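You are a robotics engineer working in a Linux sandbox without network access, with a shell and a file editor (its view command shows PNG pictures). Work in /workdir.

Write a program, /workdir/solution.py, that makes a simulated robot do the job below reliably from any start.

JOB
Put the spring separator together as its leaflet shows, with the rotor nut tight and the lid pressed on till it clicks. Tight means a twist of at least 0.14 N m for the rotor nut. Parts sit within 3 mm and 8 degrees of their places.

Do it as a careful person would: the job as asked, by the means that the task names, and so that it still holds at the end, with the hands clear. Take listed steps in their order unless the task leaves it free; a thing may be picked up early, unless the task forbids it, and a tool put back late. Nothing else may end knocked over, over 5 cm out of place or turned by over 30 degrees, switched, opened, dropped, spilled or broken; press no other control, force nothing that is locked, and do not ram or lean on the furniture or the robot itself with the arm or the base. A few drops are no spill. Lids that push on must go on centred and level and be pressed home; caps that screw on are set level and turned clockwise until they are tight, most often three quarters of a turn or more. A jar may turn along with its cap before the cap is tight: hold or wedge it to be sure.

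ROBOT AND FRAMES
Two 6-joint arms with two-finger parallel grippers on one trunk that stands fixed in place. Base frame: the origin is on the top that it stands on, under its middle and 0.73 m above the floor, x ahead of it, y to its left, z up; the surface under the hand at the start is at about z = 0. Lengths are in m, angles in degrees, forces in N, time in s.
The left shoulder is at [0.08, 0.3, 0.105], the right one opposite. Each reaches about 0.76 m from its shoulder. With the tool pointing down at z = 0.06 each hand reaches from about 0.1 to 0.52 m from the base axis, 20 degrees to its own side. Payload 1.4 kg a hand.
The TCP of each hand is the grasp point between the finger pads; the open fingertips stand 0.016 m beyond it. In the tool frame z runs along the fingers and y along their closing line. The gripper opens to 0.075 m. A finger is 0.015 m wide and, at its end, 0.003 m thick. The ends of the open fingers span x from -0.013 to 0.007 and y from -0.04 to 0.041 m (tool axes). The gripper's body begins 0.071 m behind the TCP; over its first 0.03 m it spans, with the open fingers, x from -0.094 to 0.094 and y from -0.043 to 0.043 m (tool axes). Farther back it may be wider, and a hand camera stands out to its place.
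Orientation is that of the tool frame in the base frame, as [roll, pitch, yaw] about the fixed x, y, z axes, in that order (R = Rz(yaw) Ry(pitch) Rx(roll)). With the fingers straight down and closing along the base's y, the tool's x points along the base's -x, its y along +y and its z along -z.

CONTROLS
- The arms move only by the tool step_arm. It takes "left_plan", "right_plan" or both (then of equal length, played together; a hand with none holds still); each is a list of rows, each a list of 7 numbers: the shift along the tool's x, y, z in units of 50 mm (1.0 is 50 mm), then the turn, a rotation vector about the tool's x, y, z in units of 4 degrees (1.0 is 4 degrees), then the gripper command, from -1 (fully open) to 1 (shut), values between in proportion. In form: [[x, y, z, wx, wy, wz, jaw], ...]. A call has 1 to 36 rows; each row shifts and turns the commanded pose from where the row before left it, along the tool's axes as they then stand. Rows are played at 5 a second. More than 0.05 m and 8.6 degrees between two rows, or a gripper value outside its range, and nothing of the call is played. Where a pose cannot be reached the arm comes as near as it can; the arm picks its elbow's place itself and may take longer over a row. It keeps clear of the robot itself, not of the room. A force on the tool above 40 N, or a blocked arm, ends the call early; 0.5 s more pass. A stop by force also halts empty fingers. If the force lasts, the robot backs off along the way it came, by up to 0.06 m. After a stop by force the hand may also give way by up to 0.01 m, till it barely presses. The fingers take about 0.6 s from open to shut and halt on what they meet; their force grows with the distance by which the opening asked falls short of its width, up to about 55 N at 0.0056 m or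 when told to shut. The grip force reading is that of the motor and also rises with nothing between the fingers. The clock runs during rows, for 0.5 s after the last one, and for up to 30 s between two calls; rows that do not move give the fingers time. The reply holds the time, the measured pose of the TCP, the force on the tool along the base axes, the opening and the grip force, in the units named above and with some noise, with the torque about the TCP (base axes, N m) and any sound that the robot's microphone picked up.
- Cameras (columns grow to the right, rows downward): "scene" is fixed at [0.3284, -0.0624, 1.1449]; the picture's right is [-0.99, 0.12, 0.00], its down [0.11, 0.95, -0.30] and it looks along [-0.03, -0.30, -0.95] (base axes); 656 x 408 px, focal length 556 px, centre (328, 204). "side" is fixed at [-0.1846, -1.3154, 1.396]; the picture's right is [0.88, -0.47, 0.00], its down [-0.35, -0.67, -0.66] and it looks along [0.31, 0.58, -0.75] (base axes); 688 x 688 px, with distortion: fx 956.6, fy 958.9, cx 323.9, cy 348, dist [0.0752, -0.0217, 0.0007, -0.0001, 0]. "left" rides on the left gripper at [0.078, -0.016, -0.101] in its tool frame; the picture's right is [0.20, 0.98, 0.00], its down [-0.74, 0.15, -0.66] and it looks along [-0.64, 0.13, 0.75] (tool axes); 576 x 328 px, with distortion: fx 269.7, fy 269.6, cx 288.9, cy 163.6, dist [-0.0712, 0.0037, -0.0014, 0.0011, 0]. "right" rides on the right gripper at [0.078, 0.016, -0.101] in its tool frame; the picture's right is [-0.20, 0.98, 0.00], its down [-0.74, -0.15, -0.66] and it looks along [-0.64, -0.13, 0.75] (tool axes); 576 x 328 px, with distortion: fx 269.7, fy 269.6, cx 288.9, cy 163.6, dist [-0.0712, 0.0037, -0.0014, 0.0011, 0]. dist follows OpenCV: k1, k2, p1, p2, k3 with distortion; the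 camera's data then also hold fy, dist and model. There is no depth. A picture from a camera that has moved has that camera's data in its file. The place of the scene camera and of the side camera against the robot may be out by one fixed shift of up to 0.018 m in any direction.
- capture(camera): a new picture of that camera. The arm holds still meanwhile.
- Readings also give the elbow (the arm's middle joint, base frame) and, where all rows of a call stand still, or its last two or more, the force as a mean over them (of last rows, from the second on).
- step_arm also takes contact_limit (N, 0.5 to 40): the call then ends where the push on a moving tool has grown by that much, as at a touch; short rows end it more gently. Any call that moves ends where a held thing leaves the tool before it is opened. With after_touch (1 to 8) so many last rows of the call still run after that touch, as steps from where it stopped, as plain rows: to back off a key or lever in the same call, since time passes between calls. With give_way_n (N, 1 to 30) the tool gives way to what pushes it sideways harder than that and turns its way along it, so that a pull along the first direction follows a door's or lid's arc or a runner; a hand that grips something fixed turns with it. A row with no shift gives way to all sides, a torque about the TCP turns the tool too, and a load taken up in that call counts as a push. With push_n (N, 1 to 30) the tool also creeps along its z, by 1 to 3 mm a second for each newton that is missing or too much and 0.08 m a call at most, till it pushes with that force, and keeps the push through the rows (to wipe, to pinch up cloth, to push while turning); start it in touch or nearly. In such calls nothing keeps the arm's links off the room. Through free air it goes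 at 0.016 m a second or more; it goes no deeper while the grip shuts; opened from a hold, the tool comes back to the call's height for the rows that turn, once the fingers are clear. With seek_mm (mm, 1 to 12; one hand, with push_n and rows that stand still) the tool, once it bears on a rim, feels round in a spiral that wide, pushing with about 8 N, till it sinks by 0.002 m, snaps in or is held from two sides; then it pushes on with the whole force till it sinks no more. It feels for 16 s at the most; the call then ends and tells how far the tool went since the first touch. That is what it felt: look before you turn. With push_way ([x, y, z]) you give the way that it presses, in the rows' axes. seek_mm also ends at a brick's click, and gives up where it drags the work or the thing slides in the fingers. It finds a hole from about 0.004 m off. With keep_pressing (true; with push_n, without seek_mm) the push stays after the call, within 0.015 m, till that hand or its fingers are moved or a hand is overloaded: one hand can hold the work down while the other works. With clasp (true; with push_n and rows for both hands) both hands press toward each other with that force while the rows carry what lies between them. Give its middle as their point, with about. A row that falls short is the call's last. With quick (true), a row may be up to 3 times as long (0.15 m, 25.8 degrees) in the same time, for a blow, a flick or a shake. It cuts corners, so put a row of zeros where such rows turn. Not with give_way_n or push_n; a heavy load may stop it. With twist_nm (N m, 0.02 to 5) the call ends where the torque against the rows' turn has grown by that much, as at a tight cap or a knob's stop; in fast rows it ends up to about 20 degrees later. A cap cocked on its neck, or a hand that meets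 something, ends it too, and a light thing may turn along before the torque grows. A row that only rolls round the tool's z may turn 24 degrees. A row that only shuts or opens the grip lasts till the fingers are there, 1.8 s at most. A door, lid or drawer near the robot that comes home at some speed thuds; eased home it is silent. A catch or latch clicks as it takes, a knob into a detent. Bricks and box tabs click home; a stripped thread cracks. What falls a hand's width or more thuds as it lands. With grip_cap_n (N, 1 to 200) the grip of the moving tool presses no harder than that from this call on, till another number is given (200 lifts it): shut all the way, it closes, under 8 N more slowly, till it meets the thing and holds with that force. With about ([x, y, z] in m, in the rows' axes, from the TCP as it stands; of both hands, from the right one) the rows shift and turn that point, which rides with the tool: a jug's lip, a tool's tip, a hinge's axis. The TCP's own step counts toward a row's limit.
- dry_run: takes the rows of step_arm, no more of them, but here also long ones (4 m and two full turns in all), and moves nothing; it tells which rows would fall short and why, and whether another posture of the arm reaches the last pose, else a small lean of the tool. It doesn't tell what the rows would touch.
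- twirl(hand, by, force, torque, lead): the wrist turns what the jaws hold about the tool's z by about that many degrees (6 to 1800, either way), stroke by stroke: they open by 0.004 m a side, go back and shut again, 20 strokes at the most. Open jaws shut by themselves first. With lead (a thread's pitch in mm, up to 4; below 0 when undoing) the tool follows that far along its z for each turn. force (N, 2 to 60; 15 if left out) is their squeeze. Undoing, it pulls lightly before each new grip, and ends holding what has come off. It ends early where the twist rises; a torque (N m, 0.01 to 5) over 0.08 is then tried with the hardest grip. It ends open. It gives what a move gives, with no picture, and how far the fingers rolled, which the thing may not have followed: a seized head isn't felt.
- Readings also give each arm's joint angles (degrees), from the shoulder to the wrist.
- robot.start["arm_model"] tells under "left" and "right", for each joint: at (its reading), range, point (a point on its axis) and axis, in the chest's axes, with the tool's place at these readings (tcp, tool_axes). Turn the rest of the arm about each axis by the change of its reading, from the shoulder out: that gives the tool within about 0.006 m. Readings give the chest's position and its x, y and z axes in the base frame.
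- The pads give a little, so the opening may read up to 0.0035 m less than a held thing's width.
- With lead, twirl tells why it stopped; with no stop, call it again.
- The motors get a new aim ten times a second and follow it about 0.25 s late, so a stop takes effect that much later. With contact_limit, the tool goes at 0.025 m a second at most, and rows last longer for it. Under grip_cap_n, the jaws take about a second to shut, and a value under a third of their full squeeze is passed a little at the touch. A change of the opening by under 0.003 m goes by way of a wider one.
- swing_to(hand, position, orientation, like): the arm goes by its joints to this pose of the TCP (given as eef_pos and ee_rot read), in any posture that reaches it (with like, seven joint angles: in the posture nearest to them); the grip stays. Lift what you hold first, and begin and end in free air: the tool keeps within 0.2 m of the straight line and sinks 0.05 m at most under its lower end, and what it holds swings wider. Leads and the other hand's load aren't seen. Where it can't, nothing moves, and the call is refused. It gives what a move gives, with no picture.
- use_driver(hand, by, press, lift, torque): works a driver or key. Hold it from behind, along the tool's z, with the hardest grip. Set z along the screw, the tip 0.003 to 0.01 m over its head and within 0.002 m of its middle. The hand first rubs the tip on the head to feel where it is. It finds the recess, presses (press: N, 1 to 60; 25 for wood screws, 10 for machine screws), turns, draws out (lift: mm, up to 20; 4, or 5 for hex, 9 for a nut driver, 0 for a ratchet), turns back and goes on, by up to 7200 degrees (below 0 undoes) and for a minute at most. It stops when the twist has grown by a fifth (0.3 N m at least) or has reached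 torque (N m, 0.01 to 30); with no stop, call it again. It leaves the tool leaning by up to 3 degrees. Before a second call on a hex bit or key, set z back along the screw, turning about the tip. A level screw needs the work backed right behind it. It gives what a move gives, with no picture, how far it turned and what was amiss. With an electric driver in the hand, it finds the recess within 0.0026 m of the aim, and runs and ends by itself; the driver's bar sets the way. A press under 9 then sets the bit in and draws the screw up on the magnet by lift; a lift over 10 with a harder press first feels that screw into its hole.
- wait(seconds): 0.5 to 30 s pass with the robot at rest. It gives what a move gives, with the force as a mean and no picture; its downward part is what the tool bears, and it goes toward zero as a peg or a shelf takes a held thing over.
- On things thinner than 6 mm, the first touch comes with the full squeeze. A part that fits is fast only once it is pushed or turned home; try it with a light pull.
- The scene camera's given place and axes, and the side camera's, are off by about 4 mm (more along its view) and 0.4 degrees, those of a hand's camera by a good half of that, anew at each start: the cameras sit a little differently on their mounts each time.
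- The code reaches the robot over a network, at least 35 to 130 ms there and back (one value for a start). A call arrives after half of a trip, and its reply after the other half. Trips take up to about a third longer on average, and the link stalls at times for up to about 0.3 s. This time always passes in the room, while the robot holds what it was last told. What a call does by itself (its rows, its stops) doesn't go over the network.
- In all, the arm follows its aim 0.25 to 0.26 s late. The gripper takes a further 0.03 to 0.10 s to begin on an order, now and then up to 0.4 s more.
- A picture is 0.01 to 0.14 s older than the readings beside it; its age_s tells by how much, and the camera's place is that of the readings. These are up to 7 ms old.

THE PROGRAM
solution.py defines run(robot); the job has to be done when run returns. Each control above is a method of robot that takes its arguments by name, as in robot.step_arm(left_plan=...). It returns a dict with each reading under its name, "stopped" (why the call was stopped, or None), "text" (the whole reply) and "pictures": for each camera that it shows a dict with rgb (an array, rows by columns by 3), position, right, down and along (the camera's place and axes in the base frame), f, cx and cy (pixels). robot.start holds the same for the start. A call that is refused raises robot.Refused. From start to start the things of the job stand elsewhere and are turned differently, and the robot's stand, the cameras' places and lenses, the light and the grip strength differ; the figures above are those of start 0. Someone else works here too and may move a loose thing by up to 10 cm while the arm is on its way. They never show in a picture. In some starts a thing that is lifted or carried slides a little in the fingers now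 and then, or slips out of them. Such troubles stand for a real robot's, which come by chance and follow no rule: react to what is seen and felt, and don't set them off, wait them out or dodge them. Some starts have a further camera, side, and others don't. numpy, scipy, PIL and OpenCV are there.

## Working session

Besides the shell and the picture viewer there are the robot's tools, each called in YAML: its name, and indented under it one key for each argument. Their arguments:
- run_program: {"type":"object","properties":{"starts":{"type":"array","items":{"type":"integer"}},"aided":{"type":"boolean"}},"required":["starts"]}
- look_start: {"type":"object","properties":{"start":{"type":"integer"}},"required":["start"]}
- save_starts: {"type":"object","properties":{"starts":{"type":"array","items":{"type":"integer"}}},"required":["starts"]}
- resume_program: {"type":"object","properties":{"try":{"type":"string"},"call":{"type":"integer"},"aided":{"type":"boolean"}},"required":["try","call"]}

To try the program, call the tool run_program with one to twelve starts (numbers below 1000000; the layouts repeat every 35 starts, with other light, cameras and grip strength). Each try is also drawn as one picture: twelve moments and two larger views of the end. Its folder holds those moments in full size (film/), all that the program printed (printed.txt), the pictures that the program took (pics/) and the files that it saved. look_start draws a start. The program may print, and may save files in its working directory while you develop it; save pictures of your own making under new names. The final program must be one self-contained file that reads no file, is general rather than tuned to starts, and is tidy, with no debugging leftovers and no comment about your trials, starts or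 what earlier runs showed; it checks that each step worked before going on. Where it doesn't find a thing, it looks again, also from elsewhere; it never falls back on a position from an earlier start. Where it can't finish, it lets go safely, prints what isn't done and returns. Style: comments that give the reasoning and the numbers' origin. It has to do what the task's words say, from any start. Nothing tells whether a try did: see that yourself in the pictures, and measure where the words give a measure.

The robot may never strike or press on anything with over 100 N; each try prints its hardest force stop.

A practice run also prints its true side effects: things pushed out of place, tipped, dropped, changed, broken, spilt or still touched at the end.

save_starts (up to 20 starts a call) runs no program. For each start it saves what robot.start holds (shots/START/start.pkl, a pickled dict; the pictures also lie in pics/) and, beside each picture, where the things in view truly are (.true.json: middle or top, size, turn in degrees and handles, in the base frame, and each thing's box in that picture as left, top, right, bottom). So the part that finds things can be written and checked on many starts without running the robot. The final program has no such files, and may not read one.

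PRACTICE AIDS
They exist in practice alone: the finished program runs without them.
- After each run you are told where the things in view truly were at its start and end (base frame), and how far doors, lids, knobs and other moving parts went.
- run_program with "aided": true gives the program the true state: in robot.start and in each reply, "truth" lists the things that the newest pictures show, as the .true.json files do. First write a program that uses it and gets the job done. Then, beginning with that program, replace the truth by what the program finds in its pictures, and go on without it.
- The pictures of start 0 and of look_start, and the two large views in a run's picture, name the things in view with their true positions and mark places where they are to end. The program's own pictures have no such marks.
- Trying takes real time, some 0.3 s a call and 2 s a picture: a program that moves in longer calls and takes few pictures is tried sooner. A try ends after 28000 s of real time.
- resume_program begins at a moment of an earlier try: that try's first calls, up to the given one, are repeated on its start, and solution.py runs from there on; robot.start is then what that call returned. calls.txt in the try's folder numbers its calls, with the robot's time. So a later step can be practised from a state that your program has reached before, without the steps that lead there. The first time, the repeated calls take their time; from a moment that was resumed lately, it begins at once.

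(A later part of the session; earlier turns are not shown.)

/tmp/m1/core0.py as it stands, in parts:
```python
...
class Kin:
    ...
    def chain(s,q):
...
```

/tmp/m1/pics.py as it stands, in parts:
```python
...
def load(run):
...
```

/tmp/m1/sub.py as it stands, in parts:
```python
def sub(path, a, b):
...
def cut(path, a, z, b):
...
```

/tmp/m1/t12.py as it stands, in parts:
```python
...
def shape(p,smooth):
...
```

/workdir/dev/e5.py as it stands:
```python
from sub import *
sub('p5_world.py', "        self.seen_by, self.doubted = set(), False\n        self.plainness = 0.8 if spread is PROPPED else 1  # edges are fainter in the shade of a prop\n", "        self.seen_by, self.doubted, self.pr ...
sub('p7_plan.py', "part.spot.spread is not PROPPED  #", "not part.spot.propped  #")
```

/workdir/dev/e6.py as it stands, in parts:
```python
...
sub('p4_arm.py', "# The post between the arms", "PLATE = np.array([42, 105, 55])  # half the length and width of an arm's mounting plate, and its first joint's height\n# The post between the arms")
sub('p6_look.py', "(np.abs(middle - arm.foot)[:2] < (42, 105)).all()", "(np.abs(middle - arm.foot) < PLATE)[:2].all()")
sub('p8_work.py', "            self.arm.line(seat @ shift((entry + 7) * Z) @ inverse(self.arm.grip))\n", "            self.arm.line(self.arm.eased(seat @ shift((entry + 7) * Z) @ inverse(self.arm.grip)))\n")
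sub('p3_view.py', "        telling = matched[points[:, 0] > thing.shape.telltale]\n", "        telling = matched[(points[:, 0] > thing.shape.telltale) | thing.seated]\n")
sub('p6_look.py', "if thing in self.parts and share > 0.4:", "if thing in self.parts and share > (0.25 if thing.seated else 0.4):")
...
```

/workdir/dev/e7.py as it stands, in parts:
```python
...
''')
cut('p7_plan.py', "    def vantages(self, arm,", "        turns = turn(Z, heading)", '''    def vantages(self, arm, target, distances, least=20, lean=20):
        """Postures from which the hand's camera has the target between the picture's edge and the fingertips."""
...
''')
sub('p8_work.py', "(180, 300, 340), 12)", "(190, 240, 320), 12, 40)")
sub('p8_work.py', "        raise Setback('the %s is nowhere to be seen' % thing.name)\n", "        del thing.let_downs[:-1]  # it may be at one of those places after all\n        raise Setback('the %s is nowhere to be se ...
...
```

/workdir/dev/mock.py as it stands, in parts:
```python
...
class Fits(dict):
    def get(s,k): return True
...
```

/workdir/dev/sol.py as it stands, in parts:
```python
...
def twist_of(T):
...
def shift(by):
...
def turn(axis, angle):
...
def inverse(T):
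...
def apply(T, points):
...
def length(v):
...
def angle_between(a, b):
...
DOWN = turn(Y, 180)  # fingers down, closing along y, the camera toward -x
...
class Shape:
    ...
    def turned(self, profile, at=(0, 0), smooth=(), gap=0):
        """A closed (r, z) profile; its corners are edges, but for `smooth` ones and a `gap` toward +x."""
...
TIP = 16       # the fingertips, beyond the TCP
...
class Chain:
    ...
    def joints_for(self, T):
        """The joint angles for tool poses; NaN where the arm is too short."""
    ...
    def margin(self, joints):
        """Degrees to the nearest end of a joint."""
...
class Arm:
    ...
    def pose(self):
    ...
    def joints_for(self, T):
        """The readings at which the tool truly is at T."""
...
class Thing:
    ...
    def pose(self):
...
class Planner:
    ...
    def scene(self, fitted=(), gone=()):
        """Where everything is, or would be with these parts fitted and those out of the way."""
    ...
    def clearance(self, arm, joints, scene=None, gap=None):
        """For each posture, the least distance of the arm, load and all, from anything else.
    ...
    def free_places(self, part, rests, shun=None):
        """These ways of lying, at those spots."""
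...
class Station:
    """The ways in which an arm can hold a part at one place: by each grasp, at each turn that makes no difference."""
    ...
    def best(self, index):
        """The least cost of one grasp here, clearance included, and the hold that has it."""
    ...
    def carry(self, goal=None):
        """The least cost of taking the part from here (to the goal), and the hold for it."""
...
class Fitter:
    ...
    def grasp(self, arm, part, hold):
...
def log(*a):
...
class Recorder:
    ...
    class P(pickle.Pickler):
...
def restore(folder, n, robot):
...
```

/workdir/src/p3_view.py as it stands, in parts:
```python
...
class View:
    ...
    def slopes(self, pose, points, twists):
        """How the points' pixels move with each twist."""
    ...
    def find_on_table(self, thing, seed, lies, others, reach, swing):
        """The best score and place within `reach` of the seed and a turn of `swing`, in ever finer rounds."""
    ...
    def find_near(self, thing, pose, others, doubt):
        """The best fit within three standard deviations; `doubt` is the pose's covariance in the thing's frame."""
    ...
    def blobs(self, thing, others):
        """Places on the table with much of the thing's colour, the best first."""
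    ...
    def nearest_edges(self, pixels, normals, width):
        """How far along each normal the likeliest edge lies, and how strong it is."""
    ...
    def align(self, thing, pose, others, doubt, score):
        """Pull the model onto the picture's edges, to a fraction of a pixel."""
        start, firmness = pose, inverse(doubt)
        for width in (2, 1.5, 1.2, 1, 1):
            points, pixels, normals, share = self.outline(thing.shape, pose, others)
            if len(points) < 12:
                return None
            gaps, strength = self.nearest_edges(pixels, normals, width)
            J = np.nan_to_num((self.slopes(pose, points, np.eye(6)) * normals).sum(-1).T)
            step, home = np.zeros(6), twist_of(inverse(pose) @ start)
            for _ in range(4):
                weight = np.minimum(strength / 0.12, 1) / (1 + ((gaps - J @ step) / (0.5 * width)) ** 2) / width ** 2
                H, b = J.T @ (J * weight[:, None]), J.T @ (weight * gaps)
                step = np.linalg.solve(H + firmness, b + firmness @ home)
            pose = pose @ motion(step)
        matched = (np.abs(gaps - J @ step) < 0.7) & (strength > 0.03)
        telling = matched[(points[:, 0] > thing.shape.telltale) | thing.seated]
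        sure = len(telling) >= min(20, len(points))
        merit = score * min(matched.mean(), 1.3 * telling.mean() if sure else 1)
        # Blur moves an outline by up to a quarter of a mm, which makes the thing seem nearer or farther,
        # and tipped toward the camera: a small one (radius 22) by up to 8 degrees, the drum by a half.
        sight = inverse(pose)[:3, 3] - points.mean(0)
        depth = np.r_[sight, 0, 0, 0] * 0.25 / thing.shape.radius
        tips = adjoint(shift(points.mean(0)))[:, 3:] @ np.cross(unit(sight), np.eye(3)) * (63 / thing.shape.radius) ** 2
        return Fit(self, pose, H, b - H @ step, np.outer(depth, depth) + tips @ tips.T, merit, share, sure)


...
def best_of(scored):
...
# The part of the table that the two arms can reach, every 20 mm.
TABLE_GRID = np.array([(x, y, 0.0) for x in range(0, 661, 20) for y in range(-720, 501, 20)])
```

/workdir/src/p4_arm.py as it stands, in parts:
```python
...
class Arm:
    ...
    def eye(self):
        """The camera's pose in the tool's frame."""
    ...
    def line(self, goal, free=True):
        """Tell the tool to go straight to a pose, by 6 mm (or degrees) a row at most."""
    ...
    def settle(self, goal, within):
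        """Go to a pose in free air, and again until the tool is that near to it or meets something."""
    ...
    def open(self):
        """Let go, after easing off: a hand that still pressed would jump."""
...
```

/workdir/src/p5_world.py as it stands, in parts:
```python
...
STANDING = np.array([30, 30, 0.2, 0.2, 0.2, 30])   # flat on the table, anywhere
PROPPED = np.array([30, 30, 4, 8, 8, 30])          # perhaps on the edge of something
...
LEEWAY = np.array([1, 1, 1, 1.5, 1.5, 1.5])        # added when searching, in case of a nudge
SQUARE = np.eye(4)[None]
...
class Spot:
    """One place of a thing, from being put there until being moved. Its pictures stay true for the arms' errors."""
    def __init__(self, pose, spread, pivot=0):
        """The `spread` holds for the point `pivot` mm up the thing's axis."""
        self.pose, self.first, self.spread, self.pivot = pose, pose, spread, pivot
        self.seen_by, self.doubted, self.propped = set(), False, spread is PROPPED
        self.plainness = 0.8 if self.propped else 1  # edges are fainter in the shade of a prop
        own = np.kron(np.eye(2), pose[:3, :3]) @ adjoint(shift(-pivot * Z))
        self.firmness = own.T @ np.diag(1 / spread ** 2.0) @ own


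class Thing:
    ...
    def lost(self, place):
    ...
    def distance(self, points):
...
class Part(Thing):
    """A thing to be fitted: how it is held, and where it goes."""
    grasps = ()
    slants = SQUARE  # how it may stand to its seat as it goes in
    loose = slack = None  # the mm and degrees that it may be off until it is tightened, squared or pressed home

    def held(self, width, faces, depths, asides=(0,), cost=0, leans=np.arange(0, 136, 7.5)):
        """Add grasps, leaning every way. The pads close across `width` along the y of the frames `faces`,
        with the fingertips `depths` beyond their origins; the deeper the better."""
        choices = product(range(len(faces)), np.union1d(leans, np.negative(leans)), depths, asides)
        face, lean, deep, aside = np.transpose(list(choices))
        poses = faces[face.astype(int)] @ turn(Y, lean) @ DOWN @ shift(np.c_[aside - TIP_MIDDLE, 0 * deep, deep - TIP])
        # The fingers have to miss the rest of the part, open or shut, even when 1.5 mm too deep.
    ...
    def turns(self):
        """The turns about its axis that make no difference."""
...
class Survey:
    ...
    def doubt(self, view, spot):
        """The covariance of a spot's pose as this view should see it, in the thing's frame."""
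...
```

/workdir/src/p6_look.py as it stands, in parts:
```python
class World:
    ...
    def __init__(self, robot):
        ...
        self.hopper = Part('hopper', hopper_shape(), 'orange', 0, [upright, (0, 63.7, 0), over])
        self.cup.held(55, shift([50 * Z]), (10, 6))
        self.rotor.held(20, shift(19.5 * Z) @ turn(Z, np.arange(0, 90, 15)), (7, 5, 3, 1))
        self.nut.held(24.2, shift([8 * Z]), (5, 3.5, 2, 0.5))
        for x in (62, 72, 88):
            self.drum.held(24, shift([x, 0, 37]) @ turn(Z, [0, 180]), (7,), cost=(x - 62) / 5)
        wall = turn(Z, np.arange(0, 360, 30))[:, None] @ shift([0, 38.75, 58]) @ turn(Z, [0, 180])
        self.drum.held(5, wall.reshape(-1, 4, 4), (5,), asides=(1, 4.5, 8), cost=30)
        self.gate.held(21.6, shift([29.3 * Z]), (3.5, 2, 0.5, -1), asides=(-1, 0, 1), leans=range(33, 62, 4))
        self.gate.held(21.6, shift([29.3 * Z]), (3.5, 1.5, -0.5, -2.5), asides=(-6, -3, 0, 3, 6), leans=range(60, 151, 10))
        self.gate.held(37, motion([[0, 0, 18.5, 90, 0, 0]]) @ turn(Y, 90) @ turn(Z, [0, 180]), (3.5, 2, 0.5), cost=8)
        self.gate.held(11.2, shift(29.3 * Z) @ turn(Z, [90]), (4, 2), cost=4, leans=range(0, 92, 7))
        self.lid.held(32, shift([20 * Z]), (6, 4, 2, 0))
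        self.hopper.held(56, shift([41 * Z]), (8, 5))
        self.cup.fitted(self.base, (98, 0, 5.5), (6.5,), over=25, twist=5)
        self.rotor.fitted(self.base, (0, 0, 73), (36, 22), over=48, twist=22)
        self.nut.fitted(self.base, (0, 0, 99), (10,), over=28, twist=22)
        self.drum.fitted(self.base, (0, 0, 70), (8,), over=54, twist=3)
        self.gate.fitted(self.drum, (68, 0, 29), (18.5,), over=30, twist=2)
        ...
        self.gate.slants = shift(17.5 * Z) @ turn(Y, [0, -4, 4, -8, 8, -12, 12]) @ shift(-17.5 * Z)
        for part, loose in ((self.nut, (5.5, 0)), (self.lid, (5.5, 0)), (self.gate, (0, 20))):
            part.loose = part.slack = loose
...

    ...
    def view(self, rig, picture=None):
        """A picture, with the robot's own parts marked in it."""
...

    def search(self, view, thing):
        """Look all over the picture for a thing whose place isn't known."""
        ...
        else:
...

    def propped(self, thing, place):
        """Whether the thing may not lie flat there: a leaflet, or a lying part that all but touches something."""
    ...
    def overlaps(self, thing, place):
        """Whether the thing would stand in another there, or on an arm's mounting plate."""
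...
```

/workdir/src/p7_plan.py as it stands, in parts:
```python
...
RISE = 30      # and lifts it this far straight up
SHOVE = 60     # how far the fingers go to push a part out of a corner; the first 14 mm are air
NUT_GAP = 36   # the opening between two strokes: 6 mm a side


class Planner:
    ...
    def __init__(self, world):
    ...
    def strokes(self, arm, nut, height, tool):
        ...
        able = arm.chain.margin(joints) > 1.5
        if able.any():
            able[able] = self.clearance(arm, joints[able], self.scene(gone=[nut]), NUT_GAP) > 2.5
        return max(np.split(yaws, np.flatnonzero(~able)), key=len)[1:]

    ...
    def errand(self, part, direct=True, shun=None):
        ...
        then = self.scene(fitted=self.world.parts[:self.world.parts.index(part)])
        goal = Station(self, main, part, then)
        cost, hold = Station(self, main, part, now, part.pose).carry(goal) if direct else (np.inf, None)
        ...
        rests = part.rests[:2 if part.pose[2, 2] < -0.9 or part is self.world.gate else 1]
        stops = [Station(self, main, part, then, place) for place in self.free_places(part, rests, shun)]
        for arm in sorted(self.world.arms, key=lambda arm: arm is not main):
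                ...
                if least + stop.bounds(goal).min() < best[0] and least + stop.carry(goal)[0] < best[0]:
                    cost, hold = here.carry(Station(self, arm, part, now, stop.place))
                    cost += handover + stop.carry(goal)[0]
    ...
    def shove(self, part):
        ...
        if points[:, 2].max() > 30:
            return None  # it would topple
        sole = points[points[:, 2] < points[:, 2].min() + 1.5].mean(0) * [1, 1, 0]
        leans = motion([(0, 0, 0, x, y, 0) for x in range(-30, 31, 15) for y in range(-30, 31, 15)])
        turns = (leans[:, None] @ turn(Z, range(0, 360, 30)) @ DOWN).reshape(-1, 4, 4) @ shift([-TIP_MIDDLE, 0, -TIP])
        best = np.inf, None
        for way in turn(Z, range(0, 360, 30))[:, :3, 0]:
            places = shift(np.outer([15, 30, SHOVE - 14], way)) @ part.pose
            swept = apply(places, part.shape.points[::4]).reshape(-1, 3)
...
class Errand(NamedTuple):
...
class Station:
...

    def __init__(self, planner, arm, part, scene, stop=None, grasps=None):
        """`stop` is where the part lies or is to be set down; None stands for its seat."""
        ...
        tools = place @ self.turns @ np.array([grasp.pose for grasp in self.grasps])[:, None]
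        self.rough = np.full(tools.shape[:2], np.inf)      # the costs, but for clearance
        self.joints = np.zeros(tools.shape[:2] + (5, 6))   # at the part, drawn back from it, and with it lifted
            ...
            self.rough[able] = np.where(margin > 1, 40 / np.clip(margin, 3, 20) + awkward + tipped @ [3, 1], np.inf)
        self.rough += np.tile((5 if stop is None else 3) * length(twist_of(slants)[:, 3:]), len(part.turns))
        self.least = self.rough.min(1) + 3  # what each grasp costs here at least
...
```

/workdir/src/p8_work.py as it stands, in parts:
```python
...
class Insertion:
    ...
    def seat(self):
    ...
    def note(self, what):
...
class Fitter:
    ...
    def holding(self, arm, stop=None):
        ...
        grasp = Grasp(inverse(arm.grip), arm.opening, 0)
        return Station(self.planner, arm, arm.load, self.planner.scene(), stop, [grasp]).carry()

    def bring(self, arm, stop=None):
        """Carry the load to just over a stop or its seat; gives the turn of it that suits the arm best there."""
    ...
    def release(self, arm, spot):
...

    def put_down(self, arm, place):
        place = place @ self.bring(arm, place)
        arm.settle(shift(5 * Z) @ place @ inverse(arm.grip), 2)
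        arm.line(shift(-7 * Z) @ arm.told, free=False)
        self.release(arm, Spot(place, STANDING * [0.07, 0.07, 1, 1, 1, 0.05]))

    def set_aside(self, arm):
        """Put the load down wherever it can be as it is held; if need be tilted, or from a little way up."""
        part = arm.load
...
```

View /tmp/a.png

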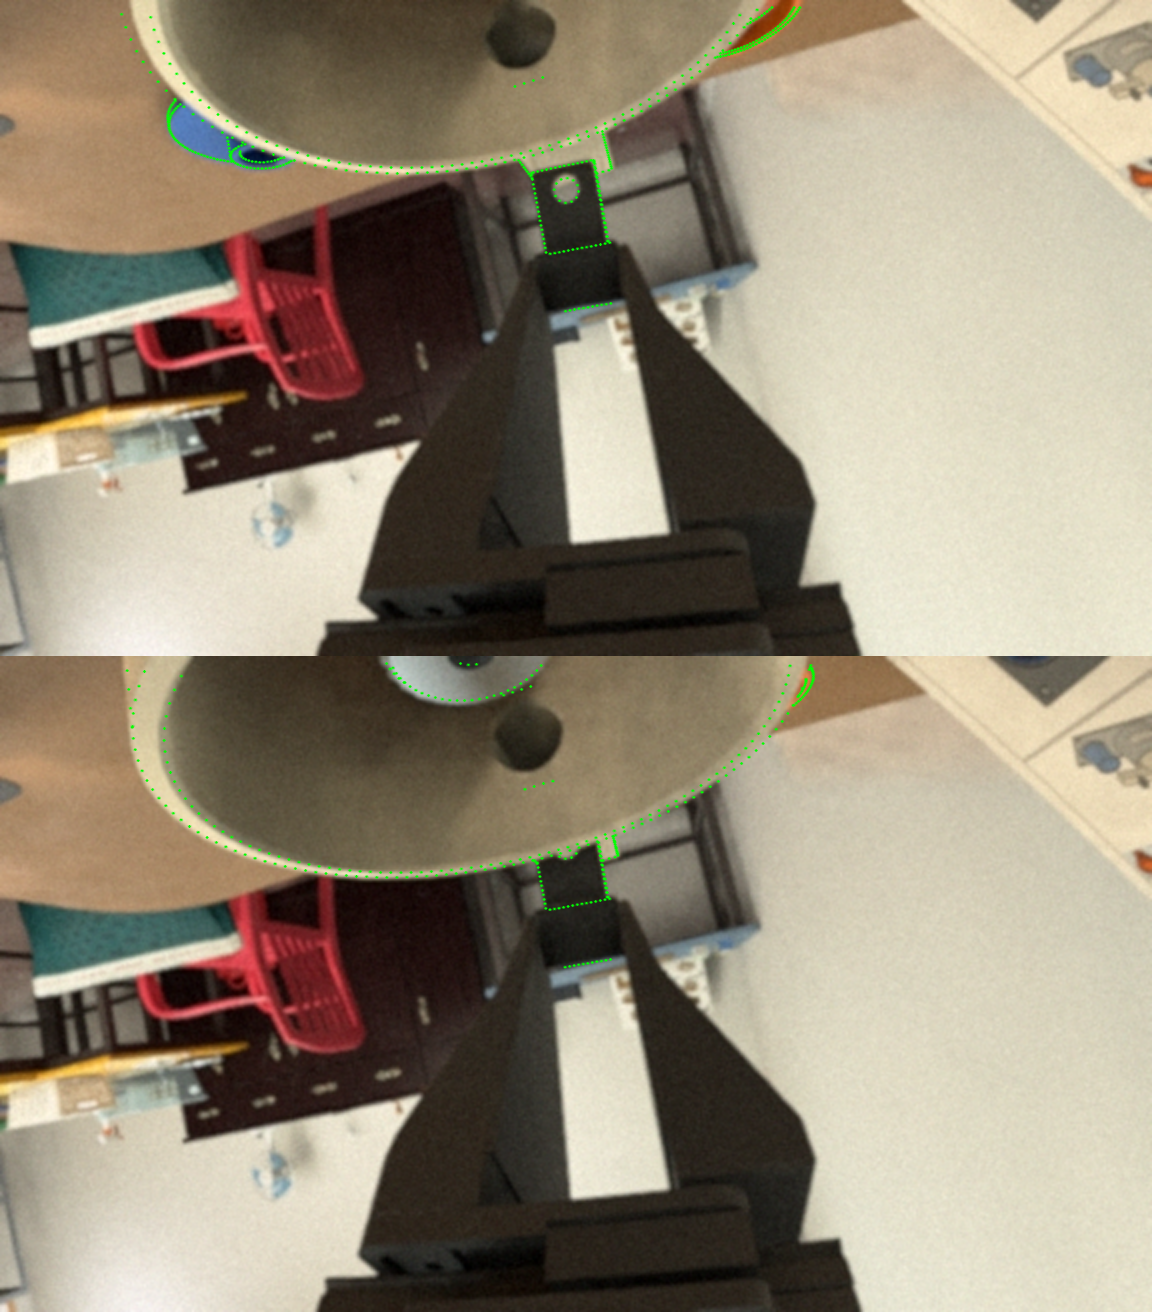

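```bash
cd /workdir/dev; export OMP_NUM_THREADS=1 OPENBLAS_NUM_THREADS=1; cat > t42.py <<'E'
from util import *
import sol
sol.VERBOSE=False
class R: pass
f,start=restore('/workdir/runs/027_start53',299,R()); w=f.world; P=f.planner; g=w.gate; arm=w.main
then=P.scene(fitted=w.parts[:4]); goal=Station(P,arm,g,then)
rows=[]
for i,gr in enumerate(g.grasps):
    c,h=goal.best(i)
    if h:
        T=g.place@h.turned@gr.pose
        rows.append((c+gr.cost,gr.width,round(gr.cost,1),T[:3,2].round(2),(T@arm.eye)[:3,3].round(),arm.chain.margin(arm.joints_for(T)).round(1),twist_of(h.turned)[3:].round(),gr.pose[:3,2].round(2),i))
for wd in (21.6,37,11.2):
    for r in sorted([r for r in rows if r[1]==wd],key=lambda r:r[0])[:12]: print(*r)
print(g.pose.round(2))
here=Station(P,arm,g,P.scene(),g.pose)
print('direct',here.carry(goal)[0])
for k in (0,1):
    out=[]
    for place in P.free_places(g,[g.rests[k]]):
        st=Station(P,arm,g,then,place); a=st.carry(goal); b=here.carry(Station(P,arm,g,P.scene(),place))
        out.append((a[0]+b[0],a[0],b[0],place[:3,3].round(),a[1] and a[1].grasp.width,b[1] and b[1].grasp.width))
    for o in sorted(out,key=lambda o:o[0])[:5]: print(k,*o)
    print(min(o[1] for o in out),min(o[2] for o in out))
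E
python3 t42.py
```

```text
22.602821246139413 21.6 0.0 [-0.   -0.55 -0.84] [ 364. -216.  179.] 5.8 [0. 0. 0.] [ 0.54  0.   -0.84] 85
23.589134952031614 21.6 1.0 [-0.   -0.55 -0.84] [ 364. -215.  178.] 5.8 [0. 0. 0.] [ 0.54  0.   -0.84] 86
23.61647913577764 21.6 1.0 [-0.   -0.55 -0.84] [ 364. -217.  179.] 5.8 [0. 0. 0.] [ 0.54  0.   -0.84] 84
24.02331532994797 21.6 0.0 [-0.  -0.6 -0.8] [ 364. -213.  169.] 4.8 [0. 0. 0.] [ 0.6  0.  -0.8] 73
25.00786800827532 21.6 1.0 [-0.  -0.6 -0.8] [ 364. -212.  169.] 4.8 [0. 0. 0.] [ 0.6  0.  -0.8] 74
25.03867114306815 21.6 1.0 [-0.  -0.6 -0.8] [ 364. -214.  170.] 4.8 [0. 0. 0.] [ 0.6  0.  -0.8] 72
25.82850234910059 21.6 0.0 [-0.01 -0.66 -0.75] [ 365. -211.  160.] 3.5 [0. 0. 0.] [ 0.66  0.   -0.75] 61
25.972792235033662 21.6 3.0 [-0.   -0.55 -0.84] [ 364. -215.  180.] 5.4 [0. 0. 0.] [ 0.54  0.   -0.84] 88
26.81012537894201 21.6 1.0 [-0.01 -0.66 -0.75] [ 365. -210.  159.] 3.6 [0. 0. 0.] [ 0.66  0.   -0.75] 62
26.84671191781675 21.6 1.0 [-0.01 -0.66 -0.75] [ 365. -211.  161.] 3.5 [0. 0. 0.] [ 0.66  0.   -0.75] 60
26.959433858559308 21.6 4.0 [-0.   -0.55 -0.84] [ 364. -215.  180.] 5.4 [0. 0. 0.] [ 0.54  0.   -0.84] 89
26.986118616746936 21.6 4.0 [-0.   -0.55 -0.84] [ 364. -216.  181.] 5.4 [0. 0. 0.] [ 0.54  0.   -0.84] 87
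11.744030980226587 11.2 4.0 [ 0.25 -0.01 -0.97] [ 238. -331.  218.] 20.2 [0. 0. 0.] [ 0.    0.24 -0.97] 836
11.809388523405554 11.2 4.0 [ 0.36 -0.01 -0.93] [ 228. -331.  204.] 28.1 [0. 0. 0.] [ 0.    0.36 -0.93] 834
12.95168350651429 11.2 4.0 [ 0.48 -0.01 -0.88] [ 220. -331.  189.] 36.0 [0. 0. 0.] [ 0.    0.47 -0.88] 832
14.098490391498185 11.2 4.0 [ 0.58 -0.01 -0.82] [ 213. -331.  173.] 43.9 [0. 0. 0.] [ 0.    0.57 -0.82] 830
15.197571683922813 11.2 8.0 [ 0.36 -0.01 -0.93] [ 227. -331.  206.] 27.6 [0. 0. 0.] [ 0.    0.36 -0.93] 835
15.205055719707861 11.2 4.0 [ 0.67 -0.01 -0.74] [ 209. -331.  157.] 46.6 [0. 0. 0.] [ 0.    0.67 -0.74] 828
15.649765175504612 11.2 8.0 [ 0.25 -0.01 -0.97] [ 237. -331.  220.] 19.8 [0. 0. 0.] [ 0.    0.24 -0.97] 837
15.671832937986697 11.2 4.0 [ 0.13 -0.01 -0.99] [ 250. -331.  231.] 12.4 [0. 0. 0.] [ 0.    0.12 -0.99] 838
15.897546633079681 11.2 8.0 [ 0.48 -0.01 -0.88] [ 219. -331.  191.] 35.5 [0. 0. 0.] [ 0.    0.47 -0.88] 833
16.213741441856683 11.2 4.0 [ 0.76 -0.01 -0.65] [ 206. -331.  139.] 39.3 [0. 0. 0.] [ 0.    0.75 -0.66] 826
16.744626290321946 11.2 8.0 [ 0.58 -0.01 -0.82] [ 212. -331.  175.] 43.5 [0. 0. 0.] [ 0.    0.57 -0.82] 831
17.06895563676668 11.2 4.0 [ 0.83 -0.01 -0.55] [ 206. -331.  122.] 32.0 [0. 0. 0.] [ 0.    0.83 -0.56] 824
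[[  -0.     -0.5    -0.87  336.48]
 [   0.      0.87   -0.5  -510.57]
 [   1.     -0.     -0.      5.62]
 [   0.      0.      0.      1.  ]]
direct 109.78028271350969
0 126.13997540263269 109.76653843426288 16.373436968369802 [ 336. -511.    6.] 21.6 21.6
0 126.30780103311074 109.94896897125662 16.35883206185412 [ 236. -169.    6.] 21.6 21.6
0 126.35239507150045 109.98422172686985 16.368173344630605 [ 296. -129.    6.] 21.6 21.6
0 126.37743949397968 110.00210801163321 16.37533148234647 [ 376. -149.    6.] 21.6 21.6
0 126.88955178235351 110.53322179810333 16.35632998425018 [ 229. -176.    6.] 21.6 21.6
109.76653843426288 16.355188815024725
1 126.08331325285087 37.76996509460343 88.31334815824745 [ 211. -176.   11.] 11.2 37
1 127.04636991140018 37.76249332912034 89.28387658227985 [ 204. -169.   11.] 11.2 37
1 131.37166732754002 31.794503786024734 99.5771635415153 [ 202. -160.   11.] 11.2 37
1 137.89309537747064 49.52669669232827 88.36639868514237 [ 271. -136.   11.] 11.2 37
1 149.14537893168148 41.521277588791776 107.62410134288969 [ 262. -120.   11.] 11.2 37
26.40887121477411 88.03547352009704
```

```bash
cd /workdir/dev; export OMP_NUM_THREADS=1 OPENBLAS_NUM_THREADS=1; cat > t43.py <<'E'
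from util import *
import sol
sol.VERBOSE=False
class R: pass
f,start=restore('/workdir/runs/027_start53',299,R()); w=f.world; P=f.planner; g=w.gate; arm=w.main
then=P.scene(fitted=w.parts[:4]); del then[g]
for flip in (0,180):
  for lean in (-57,-49,-41,-33,-25,25,33,41,49,57):
    pose=shift(29.3*Z)@turn(Y,lean)@DOWN@shift([2.5,0,2-TIP])
    T=g.place@turn(Z,flip)@pose; q=arm.joints_for(T); q2=arm.joints_for(shift(30*Z)@T)
    print(flip,lean,T[:3,2].round(2),'cam',(T@arm.eye)[:3,3].round(),q.round(),q2[3].round(), P.clearance(arm,q[None],then,37).round(1))
# pickup at best free place
goal=Station(P,arm,g,P.scene(fitted=w.parts[:4]))
best={}
for place in P.free_places(g,[g.rests[0]]):
    st=Station(P,arm,g,P.scene(),place)
    for i,gr in enumerate(g.grasps):
        if gr.width==21.6 and gr.cost<1.1 and st.least[i]<1e3:
            k=round(np.degrees(np.arctan2(gr.pose[0,2],-gr.pose[2,2]))),round(np.sign(gr.pose[1,1]))
            c=st.best(i)[0]+gr.cost
            if c<best.get(k,1e9): best[k]=c
    if len(best)>30: break
print({k:round(v) for k,v in sorted(best.items())})
E
timeout 500 python3 t43.py; grep -h "ERRAND.*gate seat" ../runs/02[4-7]*/log.txt | cut -c1-80 | sed 's/ t .*//' | sort | uniq -c
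```

```text
0 -57 [-0.01 -0.84 -0.54] cam [ 365. -206.  121.] [ 14.  15.  96.  94. 144. 121.] 100.0 [23.9]
0 -49 [-0.01 -0.76 -0.65] cam [ 365. -207.  141.] [ 10.  11.  96.  89. 138. 112.] 95.0 [25.4]
0 -41 [-0.01 -0.66 -0.75] cam [ 365. -210.  161.] [  6.   8.  96.  85. 131. 104.] 92.0 [28.7]
0 -33 [-0.   -0.55 -0.84] cam [ 364. -215.  180.] [  2.   7.  96.  83. 123.  98.] 89.0 [29.9]
0 -25 [-0.   -0.43 -0.9 ] cam [ 364. -224.  198.] [ -3.   6.  95.  81. 115.  93.] 88.0 [31.5]
0 25 [ 0.01  0.42 -0.91] cam [ 362. -321.  269.] [-29.  18.  88.  89.  68.  64.] 96.0 [31.6]
0 33 [ 0.01  0.54 -0.84] cam [ 362. -341.  272.] [-32.  23.  87.  92.  62.  59.] 99.0 [30.]
0 41 [ 0.01  0.65 -0.76] cam [ 362. -361.  271.] [-34.  27.  85.  96.  57.  54.] 103.0 [28.8]
0 49 [ 0.02  0.75 -0.66] cam [ 361. -381.  268.] [-36.  32.  84. 100.  52.  48.] 107.0 [24.2]
0 57 [ 0.02  0.84 -0.55] cam [ 361. -400.  263.] [-37.  37.  83. 105.  47.  41.] 111.0 [22.6]
180 -57 [ 0.02  0.84 -0.55] cam [ 329. -491.  122.] [ -31.   27.   81.  112.   43. -132.] 119.0 [27.2]
180 -49 [ 0.02  0.75 -0.66] cam [ 329. -491.  142.] [ -28.   22.   83.  105.   48. -124.] 112.0 [27.8]
180 -41 [ 0.01  0.65 -0.76] cam [ 329. -488.  162.] [ -25.   18.   85.   99.   53. -116.] 106.0 [28.8]
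180 -33 [ 0.01  0.54 -0.84] cam [ 329. -482.  181.] [ -21.   14.   87.   94.   59. -109.] 101.0 [30.]
180 -25 [ 0.01  0.42 -0.91] cam [ 329. -473.  199.] [ -17.   11.   89.   90.   66. -103.] 97.0 [31.6]
180 25 [-0.   -0.43 -0.9 ] cam [ 330. -375.  269.] [ 11.   9.  99.  80. 114. -72.] 87.0 [6.5]
180 33 [-0.   -0.55 -0.84] cam [ 330. -355.  272.] [ 15.  12. 100.  81. 122. -67.] 88.0 [-2.7]
180 41 [-0.01 -0.66 -0.75] cam [ 331. -335.  271.] [ 18.  15. 101.  83. 128. -61.] 89.0 [-2.5]
180 49 [-0.01 -0.76 -0.65] cam [ 331. -315.  268.] [ 20.  20. 101.  85. 135. -55.] 92.0 [-4.1]
180 57 [-0.01 -0.84 -0.54] cam [ 331. -296.  262.] [ 22.  24. 101.  89. 141. -48.] 95.0 [-14.6]
{(-100, 1): 19, (-90, 1): 10, (-80, 1): 19, (80, 1): 19, (90, 1): 10, (100, 1): 19}
      2 ERRAND right chute gate seat w 21.6 gap 37.6 down 0.68
      6 ERRAND right chute gate seat w 21.6 gap 37.6 down 0.70
      7 ERRAND right chute gate seat w 21.6 gap 37.6 down 0.71
      1 ERRAND right chute gate seat w 21.6 gap 37.6 down 0.72
      1 ERRAND right chute gate seat w 21.6 gap 37.6 down 0.80
      1 ERRAND right chute gate seat w 21.6 gap 37.6 down 0.81
     16 ERRAND right chute gate seat w 21.6 gap 37.6 down 0.84
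      1 ERRAND right chute gate seat w 21.6 gap 37.6 down 0.86
      7 ERRAND right chute gate seat w 21.6 gap 37.6 down 0.87
      1 ERRAND right chute gate seat w 21.6 gap 37.6 down 0.89
      1 ERRAND right chute gate seat w 21.6 gap 37.6 down 0.91
```

```bash
cd /workdir/dev; export OMP_NUM_THREADS=1 OPENBLAS_NUM_THREADS=1; cat > t44.py <<'E'
from util import *
import sol
sol.VERBOSE=False
class R: pass
f,start=restore('/workdir/runs/027_start55',281,R()); w=f.world; P=f.planner; g=w.drum; arm=w.main
print(g.pose.round(2), len(g.grasps))
wall=[gr for gr in g.grasps if gr.width==5]
print(len(wall), sorted({round(np.degrees(np.arccos(-gr.pose[2,2]))) for gr in wall}))
print(sorted({round(np.degrees(np.arccos(-gr.pose[2,2]))) for gr in g.grasps if gr.width==24}))
for arm in w.arms:
  here=Station(P,arm,g,P.scene(),g.pose)
  print(arm.name,np.isfinite(here.least).sum())
  for i in np.flatnonzero(np.isfinite(here.least))[:30]:
    gr=g.grasps[i]; print(i,gr.width,gr.pose[:3,3].round(),gr.pose[:3,2].round(2),(g.pose@gr.pose)[:3,2].round(2),here.rough[i].round(),here.best(i)[0])
E
timeout 500 python3 t44.py
```

```text
Traceback (most recent call last):
  File "/workdir/dev/t44.py", line 6, in <module>
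    print(g.pose.round(2), len(g.grasps))
          ^^^^^^
  File "/workdir/dev/sol.py", line 954, in pose
    return self.spot.pose
           ^^^^^^^^^^^^^^
AttributeError: 'NoneType' object has no attribute 'pose'
```

```bash
cd /workdir/dev; export OMP_NUM_THREADS=1 OPENBLAS_NUM_THREADS=1; sed -i 's/^print(g.pose.round(2), len/g.spot=Spot(pickle.load(open("..\/runs\/027_start55\/states.pkl","rb"))[283]["poses"][7][0],STANDING)\nprint(g.pose.round(2), len/' t44.py; timeout 500 python3 t44.py
```

```text
[[  -0.23   -0.07   -0.97  246.86]
 [  -0.93   -0.27    0.24 -100.52]
 [  -0.27    0.96   -0.     40.1 ]
 [   0.      0.      0.      1.  ]] 305
168 [7, 8, 15, 22, 23, 30, 37, 38]
[0, 8, 15, 23, 30, 37, 38, 45, 52, 53, 60, 68, 75, 82, 83, 90, 98, 105, 112, 120, 128, 135]
right 4
172 5 [-29.  28.  65.] [-0.3  -0.53 -0.79] [ 0.88  0.23 -0.42] [22. inf 54.] inf
173 5 [-29.  27.  66.] [-0.25 -0.43 -0.87] [ 0.93  0.14 -0.35] [inf inf 55.] inf
186 5 [-39.   9.  65.] [-0.   -0.61 -0.79] [ 0.81 -0.03 -0.59] [12. 52. 44.] inf
277 5 [29. 28. 65.] [ 0.3  -0.53 -0.79] [ 0.73 -0.33 -0.59] [14. 44. 63.] inf
left 5
172 5 [-29.  28.  65.] [-0.3  -0.53 -0.79] [ 0.88  0.23 -0.42] [inf inf 56.] inf
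173 5 [-29.  27.  66.] [-0.25 -0.43 -0.87] [ 0.93  0.14 -0.35] [inf inf 56.] inf
186 5 [-39.   9.  65.] [-0.   -0.61 -0.79] [ 0.81 -0.03 -0.59] [13. 53. 46.] inf
277 5 [29. 28. 65.] [ 0.3  -0.53 -0.79] [ 0.73 -0.33 -0.59] [12. 45. 52.] inf
291 5 [11. 38. 65.] [ 0.53 -0.3  -0.79] [ 0.67 -0.6  -0.44] [22. 54. inf] inf
```

```bash
cd /workdir/dev; export OMP_NUM_THREADS=1 OPENBLAS_NUM_THREADS=1; cat > t45.py <<'E'
import pickle,glob,sys,numpy as np
for run in sorted(glob.glob('/workdir/runs/0[12]*_start*')):
    try: start,calls=pickle.load(open(run+'/rec.pkl','rb'))
    except Exception: continue
    for i,c in enumerate(calls):
        if not isinstance(c[2],dict) or c[0]!='step_arm': continue
        r=c[2]
        if 'left the tool' in str(r['stopped']):
            side='left' if 'left_plan' in c[1] else 'right'; p=1000*np.array(r[side+'_eef_pos'])
            prev=next(k[2] for k in calls[i-1::-1] if isinstance(k[2],dict) and 'truth' in k[2])
            pp=next(k[2] for k in calls[i-1::-1] if isinstance(k[2],dict) and side+'_eef_pos' in k[2])
            tr=[t for t in prev['truth'] if t['name'].split()[-1] in('cup','rotor','drum','gate','lid','hopper') or t['name']=='rotor nut']
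            if not tr: continue
            t0=min(tr,key=lambda t:np.linalg.norm(np.array(t['centre'])-pp[side+'_eef_pos']))
            t1=[t for k in calls[i+1:i+12] if isinstance(k[2],dict) for t in k[2].get('truth',[]) if t['name']==t0['name']]
            print(run[14:],i,t0['name'],'hand',p.round(),'->',t1 and ((1000*np.array(t1[-1]['centre'])).round(),t1[-1]['tilt']))
E
python3 t45.py | grep -v "020_start12\|020_start2 "; cat mock.py
```

```text
017_start12 185 rotor nut hand [313. -87. 157.] -> (array([298., -32., 111.]), 0)
017_start12 219 rotor nut hand [321. -78. 152.] -> (array([298., -32., 111.]), 0)
017_start2 294 rotor nut hand [315. -32. 126.] -> (array([348., -82., 111.]), 0)
017_start2 331 rotor nut hand [296.  -8. 134.] -> (array([348., -82., 111.]), 0)
017_start5 143 rotor nut hand [321. -66. 166.] -> (array([363., -87.,   7.]), 0)
019_start12 105 rotor nut hand [258.  42.  47.] -> (array([261.,  38.,   7.]), 0)
019_start2 184 rotor nut hand [370. -84. 118.] -> (array([348., -82., 106.]), 0)
019_start2 216 rotor nut hand [369. -80. 118.] -> (array([348., -82., 106.]), 0)
019_start2 238 rotor nut hand [373. -99. 117.] -> (array([348., -82., 106.]), 0)
019_start2 302 rotor nut hand [368. -83. 118.] -> (array([348., -82., 106.]), 0)
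019_start4 196 rotor nut hand [367. -87. 116.] -> (array([348., -82., 106.]), 0)
019_start4 290 rotor nut hand [354. -66. 118.] -> (array([348., -82., 106.]), 0)
020_start4 190 separator drum hand [274.  61. 157.] -> (array([359., 129.,  31.]), 0)
021_start4 191 rotor nut hand [360. -64. 121.] -> (array([348., -82., 106.]), 0)
023_start3 278 separator drum hand [414. 149.  82.] -> (array([415., 167.,  31.]), 0)
023_start8 117 rotor nut hand [265. -10. 155.] -> (array([218.,  35.,   7.]), 0)
024_start46 265 separator drum hand [370. -58. 198.] -> (array([397., -21.,  31.]), 0)
027_start46 108 rotor nut hand [  11. -159.   50.] -> (array([  17., -163.,    7.]), 0)
027_start46 125 rotor nut hand [  87. -140.  167.] -> (array([ -36., -123.,    7.]), 180)
027_start50 382 drum lid hand [ 118. -147.   60.] -> (array([ 119., -145.,   14.]), 0)
027_start53 263 separator drum hand [ 357. -124.   73.] -> (array([ 363., -137.,   31.]), 0)
027_start55 274 separator drum hand [ 321. -181.  246.] -> (array([ 207., -126.,   31.]), 90)
# kinematic mock: tests control flow and planner, with true places instead of vision
from util import *
import sol,types,traceback
class Refused(Exception): pass
class Mock:
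    Refused=Refused
    def __init__(s,i):
        s.start=pickle.load(open(f'/workdir/shots/{i}/start.pkl','rb')); s.t=0; s.n=0; s.width=0
        s.state=dict(s.start); s.pose={k:frame(Rotation.from_euler('xyz',s.start[k+'_ee_rot'],degrees=True).as_matrix().T,s.start[k+'_eef_pos']) for k in('left','right')}
    def step_arm(s,left_plan=None,right_plan=None,**o):
        k,rows=('left',left_plan) if left_plan else ('right',right_plan); s.n+=1
        for r in rows:
            r=np.array(r); assert length(r[:3])<=1 and length(r[3:6])<=2.15,r
            s.pose[k]=s.pose[k]@motion(r[:6]*[50,50,50,4,4,4])
        s.t+=0.2*len(rows)+0.6
        s.state.update({k+'_eef_pos':s.pose[k][:3,3]/1000,k+'_ee_rot':Rotation.from_matrix(s.pose[k][:3,:3]).as_euler('xyz',degrees=True),k+'_opening':max((1-r[6])/2*75,s.width if r[6]>.99 else 0)/1000,'t':round(s.t),'stopped':None,'heard':'click'})
        return {k:v for k,v in s.state.items() if k in('t','stopped','heard') or k.startswith(('left_','right_'))}
class Fits(dict):
    def get(s,k): return True
    def __missing__(s,k): return True
def go(i,verbose=False):
    sol.LOG.clear(); r=Mock(i); f=Fitter(r); w=f.world; T=true_things(i)
    for t in [w.base,w.rest]+w.parts: t.spot=Spot(true_place(T,t.name),STANDING); t.spot.seen_by=set(w.arms)
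    for t,p in zip(w.leaflets,true_leaflets(T)): t.spot=Spot(p,STANDING)
    def look(rig,picture=None,search=False,mark=None):
        for t in w.things: t.spot.seen_by.add(rig)
        return types.SimpleNamespace(fits=Fits())
    w.look=look; w.follow_load=lambda v:True
    sq=f.square
    def square(arm,gate): gate.spot.pose=gate.pose@shift(17.5*Z)@turn(Y,8)@shift(-17.5*Z); sq(arm,gate)
    f.square=square
    def find(t): t.spot=Spot(shift((t.let_downs[-1]-apply(last[t],t.shape.middle[None])[0])*[1,1,0])@last[t],STANDING); t.spot.seen_by=set(w.arms)
    f.find=find; last={}; lost=sol.Thing.lost
    def lost2(t,place): last[t]=place; lost(t,place)
    sol.Thing.lost=lost2
    g=f.grasp
    def grasp(arm,part,hold): r.width=hold.grasp.width-1; g(arm,part,hold)
    f.grasp=grasp; count=[0]; st=sol.Insertion.stroke
    def stroke(s,a,b): st(s,a,b); count[0]+=a-b; s.arm.play(s.joints(2)); return count[0]>2000
    sol.Insertion.stroke=stroke; t0=time.time()
    try:
        for a in w.arms: a.play(a.joint_line(a.aim, a.aim - [0, 20, 0, 0, 0, 0]))
        sol.main(r,f)
    except Exception: print(traceback.format_exc()[-900:])
    sol.Insertion.stroke=st
    print(i,'calls',r.n,'t',r.t//1,'cpu %.0f'%(time.time()-t0),'|',' '.join(('nut' if 'nut' in l else l.split()[2][:3])+('L' if ' left ' in l else '')+('' if ' seat ' in l else '>')+('!' if 'shove' in l else l.split(' w ')[1][:2] if 'gate' in l else '') for l in sol.LOG if l.startswith('ERRAND')),[l.split()[-1] for l in sol.LOG if l.startswith('errand chute')],flush=True)
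    if verbose: print('\n'.join(l[:200] for l in sol.LOG))
if __name__=='__main__':
    for i in sys.argv[1:]: go(int(i.rstrip('v')),i.endswith('v'))
```

```bash
cd /workdir; cp -r src src_ctx9; cd dev; export OMP_NUM_THREADS=1 OPENBLAS_NUM_THREADS=1; cat sub.py; cat > e10.py <<'E'
from sub import *
# near fits
sub('p3_view.py','''            gaps, strength = self.nearest_edges(pixels, normals, width)
            J = np.nan_to_num((self.slopes(pose, points, np.eye(6)) * normals).sum(-1).T)
''','''            # The models are true to about half a mm, which from very near is more than a pixel.
            coarse = np.maximum(0.5 * self.focal[0] / length(apply(pose, points)), 1)
            gaps, strength = self.nearest_edges(pixels, normals, width * np.median(coarse))
            gaps /= coarse
            J = np.nan_to_num((self.slopes(pose, points, np.eye(6)) * normals).sum(-1) / coarse).T
''')
sub('p3_view.py','for x in range(0, 661, 20)','for x in range(-60, 661, 20)')
# unsure spots
sub('p5_world.py','''        self.seen_by, self.doubted, self.propped = set(), False, spread is PROPPED
''','''        self.seen_by, self.doubted, self.propped = set(), False, spread is PROPPED
        self.vague = False  # seen only from afar after a fall, which doesn't tell which way up it is
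''')
sub('p6_look.py','''            return None
        fit = view.find_near(thing, pose, others, self.survey.doubt(view, spot) + np.diag(LEEWAY ** 2))
''','''            return None
        if spot.vague and view.rig in self.arms:
            if share > 0.7 and not self.search(view, thing, thing.middle):
                thing.lost(spot.pose)
            return None
        fit = view.find_near(thing, pose, others, self.survey.doubt(view, spot) + np.diag(LEEWAY ** 2))
''')
cut('p6_look.py','    def search(self, view, thing):','    def propped(self','''    def search(self, view, thing, near=None):
        """Look for a thing all over the picture, or `near` a point; tells whether it was found."""
        others, afar = self.others(view, thing), view.rig not in self.arms
        reach, swing = max(20, 0.7 * thing.shape.radius), 180
        if thing in self.leaflets:  # they stand in a row at the back, facing the robot
            seeds, reach, swing = [(500, y, 0) for y in range(-500, 601, 100)], 70, 6
        else:
            seeds = list(view.blobs(thing, others)[:6]) if near is None else [near * [1, 1, 0]]
        if self.base.spot and (thing is self.gate or thing.let_downs):  # these may lie on the base's plate
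            seeds += [seed + 6.5 * Z for seed in seeds if self.base.distance(seed[None] + 3 * Z) < 10]
        found = [(0, None)]
        for toppled, lies in enumerate(thing.rests):
            # Only what has gone astray may have toppled.
            if toppled and (not thing.let_downs or afar and best_of(found)[0] > 0.55):
                break
            for seed in seeds:
                score, place = view.find_on_table(thing, seed, lies, others, reach, swing)
                if score < 0.4 or self.overlaps(thing, place):
                    continue
                spot = Spot(place, PROPPED if self.propped(thing, place) else STANDING, thing.pivot)
                spot.vague = afar and bool(thing.let_downs) and len(thing.rests) > 1
                fit = view.align(thing, view.from_base @ place, others, self.survey.doubt(view, spot), score)
                if fit and fit.sure:
                    middle = apply(place, thing.shape.middle[None])
                    doubts = sum(length(middle - old)[0] < 15 for old in thing.let_downs)
                    if thing in self.parts and self.base.spot and middle[0, 1] > self.base.pose[1, 3] + 340:
                        doubts += 2  # the other kit's parts lie there, and some look alike from afar
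                    merit = fit.merit * min(1, 0.4 + 0.7 * fit.share) * 0.85 ** doubts
                    log('   cand', toppled, '%.2f' % merit, middle[0].round())
                    # With more ways of lying to choose from, more specks fit one of them by chance.
                    if merit > (0.48 if toppled and near is None else 0.4 * spot.plainness):
                        found.append((merit, (fit, spot)))
        best = best_of(found)[1]
        log('search', view.rig.name, thing.name, np.sort([f[0] for f in found])[:0:-1].round(2)[:4], best and (apply(best[1].pose, thing.shape.middle[None])[0].round(), round(best[1].pose[2, 2], 2), best[1].spread is PROPPED))
        if best:
            self.note(thing, *best)
        return bool(best)

''')
sub('p6_look.py','''        self.gate.held(21.6, shift([29.3 * Z]), (3.5, 2, 0.5, -1)''','''        flanks = shift([72, 0, 36.75]) @ turn(X, [-90, 90])[:, None] @ turn(Z, [0, 180])  # for when it lies
        self.drum.held(21.5, flanks.reshape(-1, 4, 4), (6,), cost=10, leans=(0, 15, 30))
        self.gate.held(21.6, shift([29.3 * Z]), (3.5, 2, 0.5, -1)''')
sub('p6_look.py','''        for part, loose in ((self.nut''','''        # Let go with about half the tilt that would topple it, a part rights itself.
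        for part, axis, tilt in ((self.cup, Y, 22), (self.nut, Y, 18), (self.drum, X, 26), (self.gate, Z, 14), (self.hopper, Y, 8)):
            part.tips = turn(axis, [0, -tilt, tilt])
        for part, loose in ((self.nut''')
sub('p5_world.py','''    slants = SQUARE  # how it may stand to its seat as it goes in
''','''    slants = tips = SQUARE  # how it may stand to its seat as it goes in, and to the table as it is let go
''')
cut('p7_plan.py','    def __init__(self, planner, arm, part, scene, stop=None, grasps=None):','        self.rough = np.full','''    def __init__(self, planner, arm, part, scene, stop=None, grasps=None, leave=False):
        """`stop` is where the part lies, or where the hand is to `leave` it; None stands for its seat."""
        place, rise = (part.place, part.over) if stop is None else (stop, RISE)
        if stop is None or leave:
            slants, dislike = (part.tips, 1) if leave else (part.slants, 5)
        else:  # a lying part may be picked up with the hand canted; the pads set it square
            slants, dislike = CANTS if part.spot and stop is part.pose and abs(stop[2, 2]) < 0.5 else SQUARE, 3
        self.planner, self.arm = planner, arm
        self.place, self.scene = place, {thing: where for thing, where in scene.items() if thing is not part}
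        self.grasps, self.known = grasps or part.grasps, {}
        self.own = np.array([grasp.cost for grasp in self.grasps])
        self.turns = (part.turns[:, None] @ slants).reshape(-1, 4, 4)
        if leave:  # tipped, it still just touches the table
            lowest = apply(place @ self.turns, part.shape.points)[..., 2].min(1)
            self.turns = inverse(place) @ shift(np.outer(lowest[0] - lowest, Z)) @ place @ self.turns
        tools = place @ self.turns @ np.array([grasp.pose for grasp in self.grasps])[:, None]
''')
sub('p7_plan.py','''        if able.any():
            able[able] = arm.chain.margin(arm.joints_for(tools[able])) > -2
''','''        if able.any():  # a part that is already held gets more leeway than was planned with
            able[able] = arm.chain.margin(arm.joints_for(tools[able])) > (-6 if arm.load else -2)
''')
sub('p7_plan.py','np.tile((5 if stop is None else 3) * length','np.tile(dislike * length')
sub('p7_plan.py','''NUT_GAP = 36   # the opening between two strokes: 6 mm a side
''','''NUT_GAP = 36   # the opening between two strokes: 6 mm a side
CANTS = turn(Z, [0, -12, 12])
''')
cut('p7_plan.py','        goal = Station(self, main, part, then)','        stops = [Station(self','''        goal, upness = Station(self, main, part, then), part.pose[2, 2]
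        if part is self.world.gate:
            rests = part.rests[:2]  # on its narrow side, it offers its broad faces
        elif upness < -0.9:
            rests, direct, goal = part.rests[1:2], False, None  # what is upside down comes up by way of its side
        else:
            rests, direct = part.rests[:1], direct and upness > 0.9
        cost, hold = Station(self, main, part, now, part.pose).carry(goal) if direct else (np.inf, None)
        best = cost - 15, hold and Errand(main, part, hold, None)  # 15 for the risk of handling it twice
        if cost < 45:
            return best[1]
''')
sub('p7_plan.py','here.carry(Station(self, arm, part, now, stop.place))','here.carry(Station(self, arm, part, now, stop.place, leave=True))')
sub('p8_work.py','stop, [grasp]).carry()','stop, [grasp], leave=stop is not None).carry()')
cut('p8_work.py','    def put_down(self, arm, place):','    def set_aside(','''    def put_down(self, arm, place):
        held = place @ self.bring(arm, place)
        arm.settle(shift(5 * Z) @ held @ inverse(arm.grip), 2)
        arm.line(shift(-7 * Z) @ arm.told, free=False)
        tipped = angle_between(held[2, :3], (place @ arm.load.turns)[:, 2, :3]).min() > 3
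        self.release(arm, Spot(place, STANDING * ([0.2, 0.2, 1, 1, 1, 0.3] if tipped else [0.07, 0.07, 1, 1, 1, 0.05])))

''')
E
grep -n "put_down" ../src/*.py
```

```text
def sub(path, a, b):
    path='/workdir/src/'+path
    s=open(path).read(); assert s.count(a)==1, (path,s.count(a),a); open(path,'w').write(s.replace(a,b))
def cut(path, a, z, b):
    path='/workdir/src/'+path
    s=open(path).read(); assert s.count(a)==1,(path,s.count(a),a); i=s.index(a); j=s.index(z,i) if z else len(s); open(path,'w').write(s[:i]+b+s[j:])
../src/p8_work.py:359:    def put_down(self, arm, place):
../src/p8_work.py:374:                self.put_down(arm, place)
../src/p8_work.py:483:            self.insert(arm) if move.stop is None else self.put_down(arm, move.stop)
```

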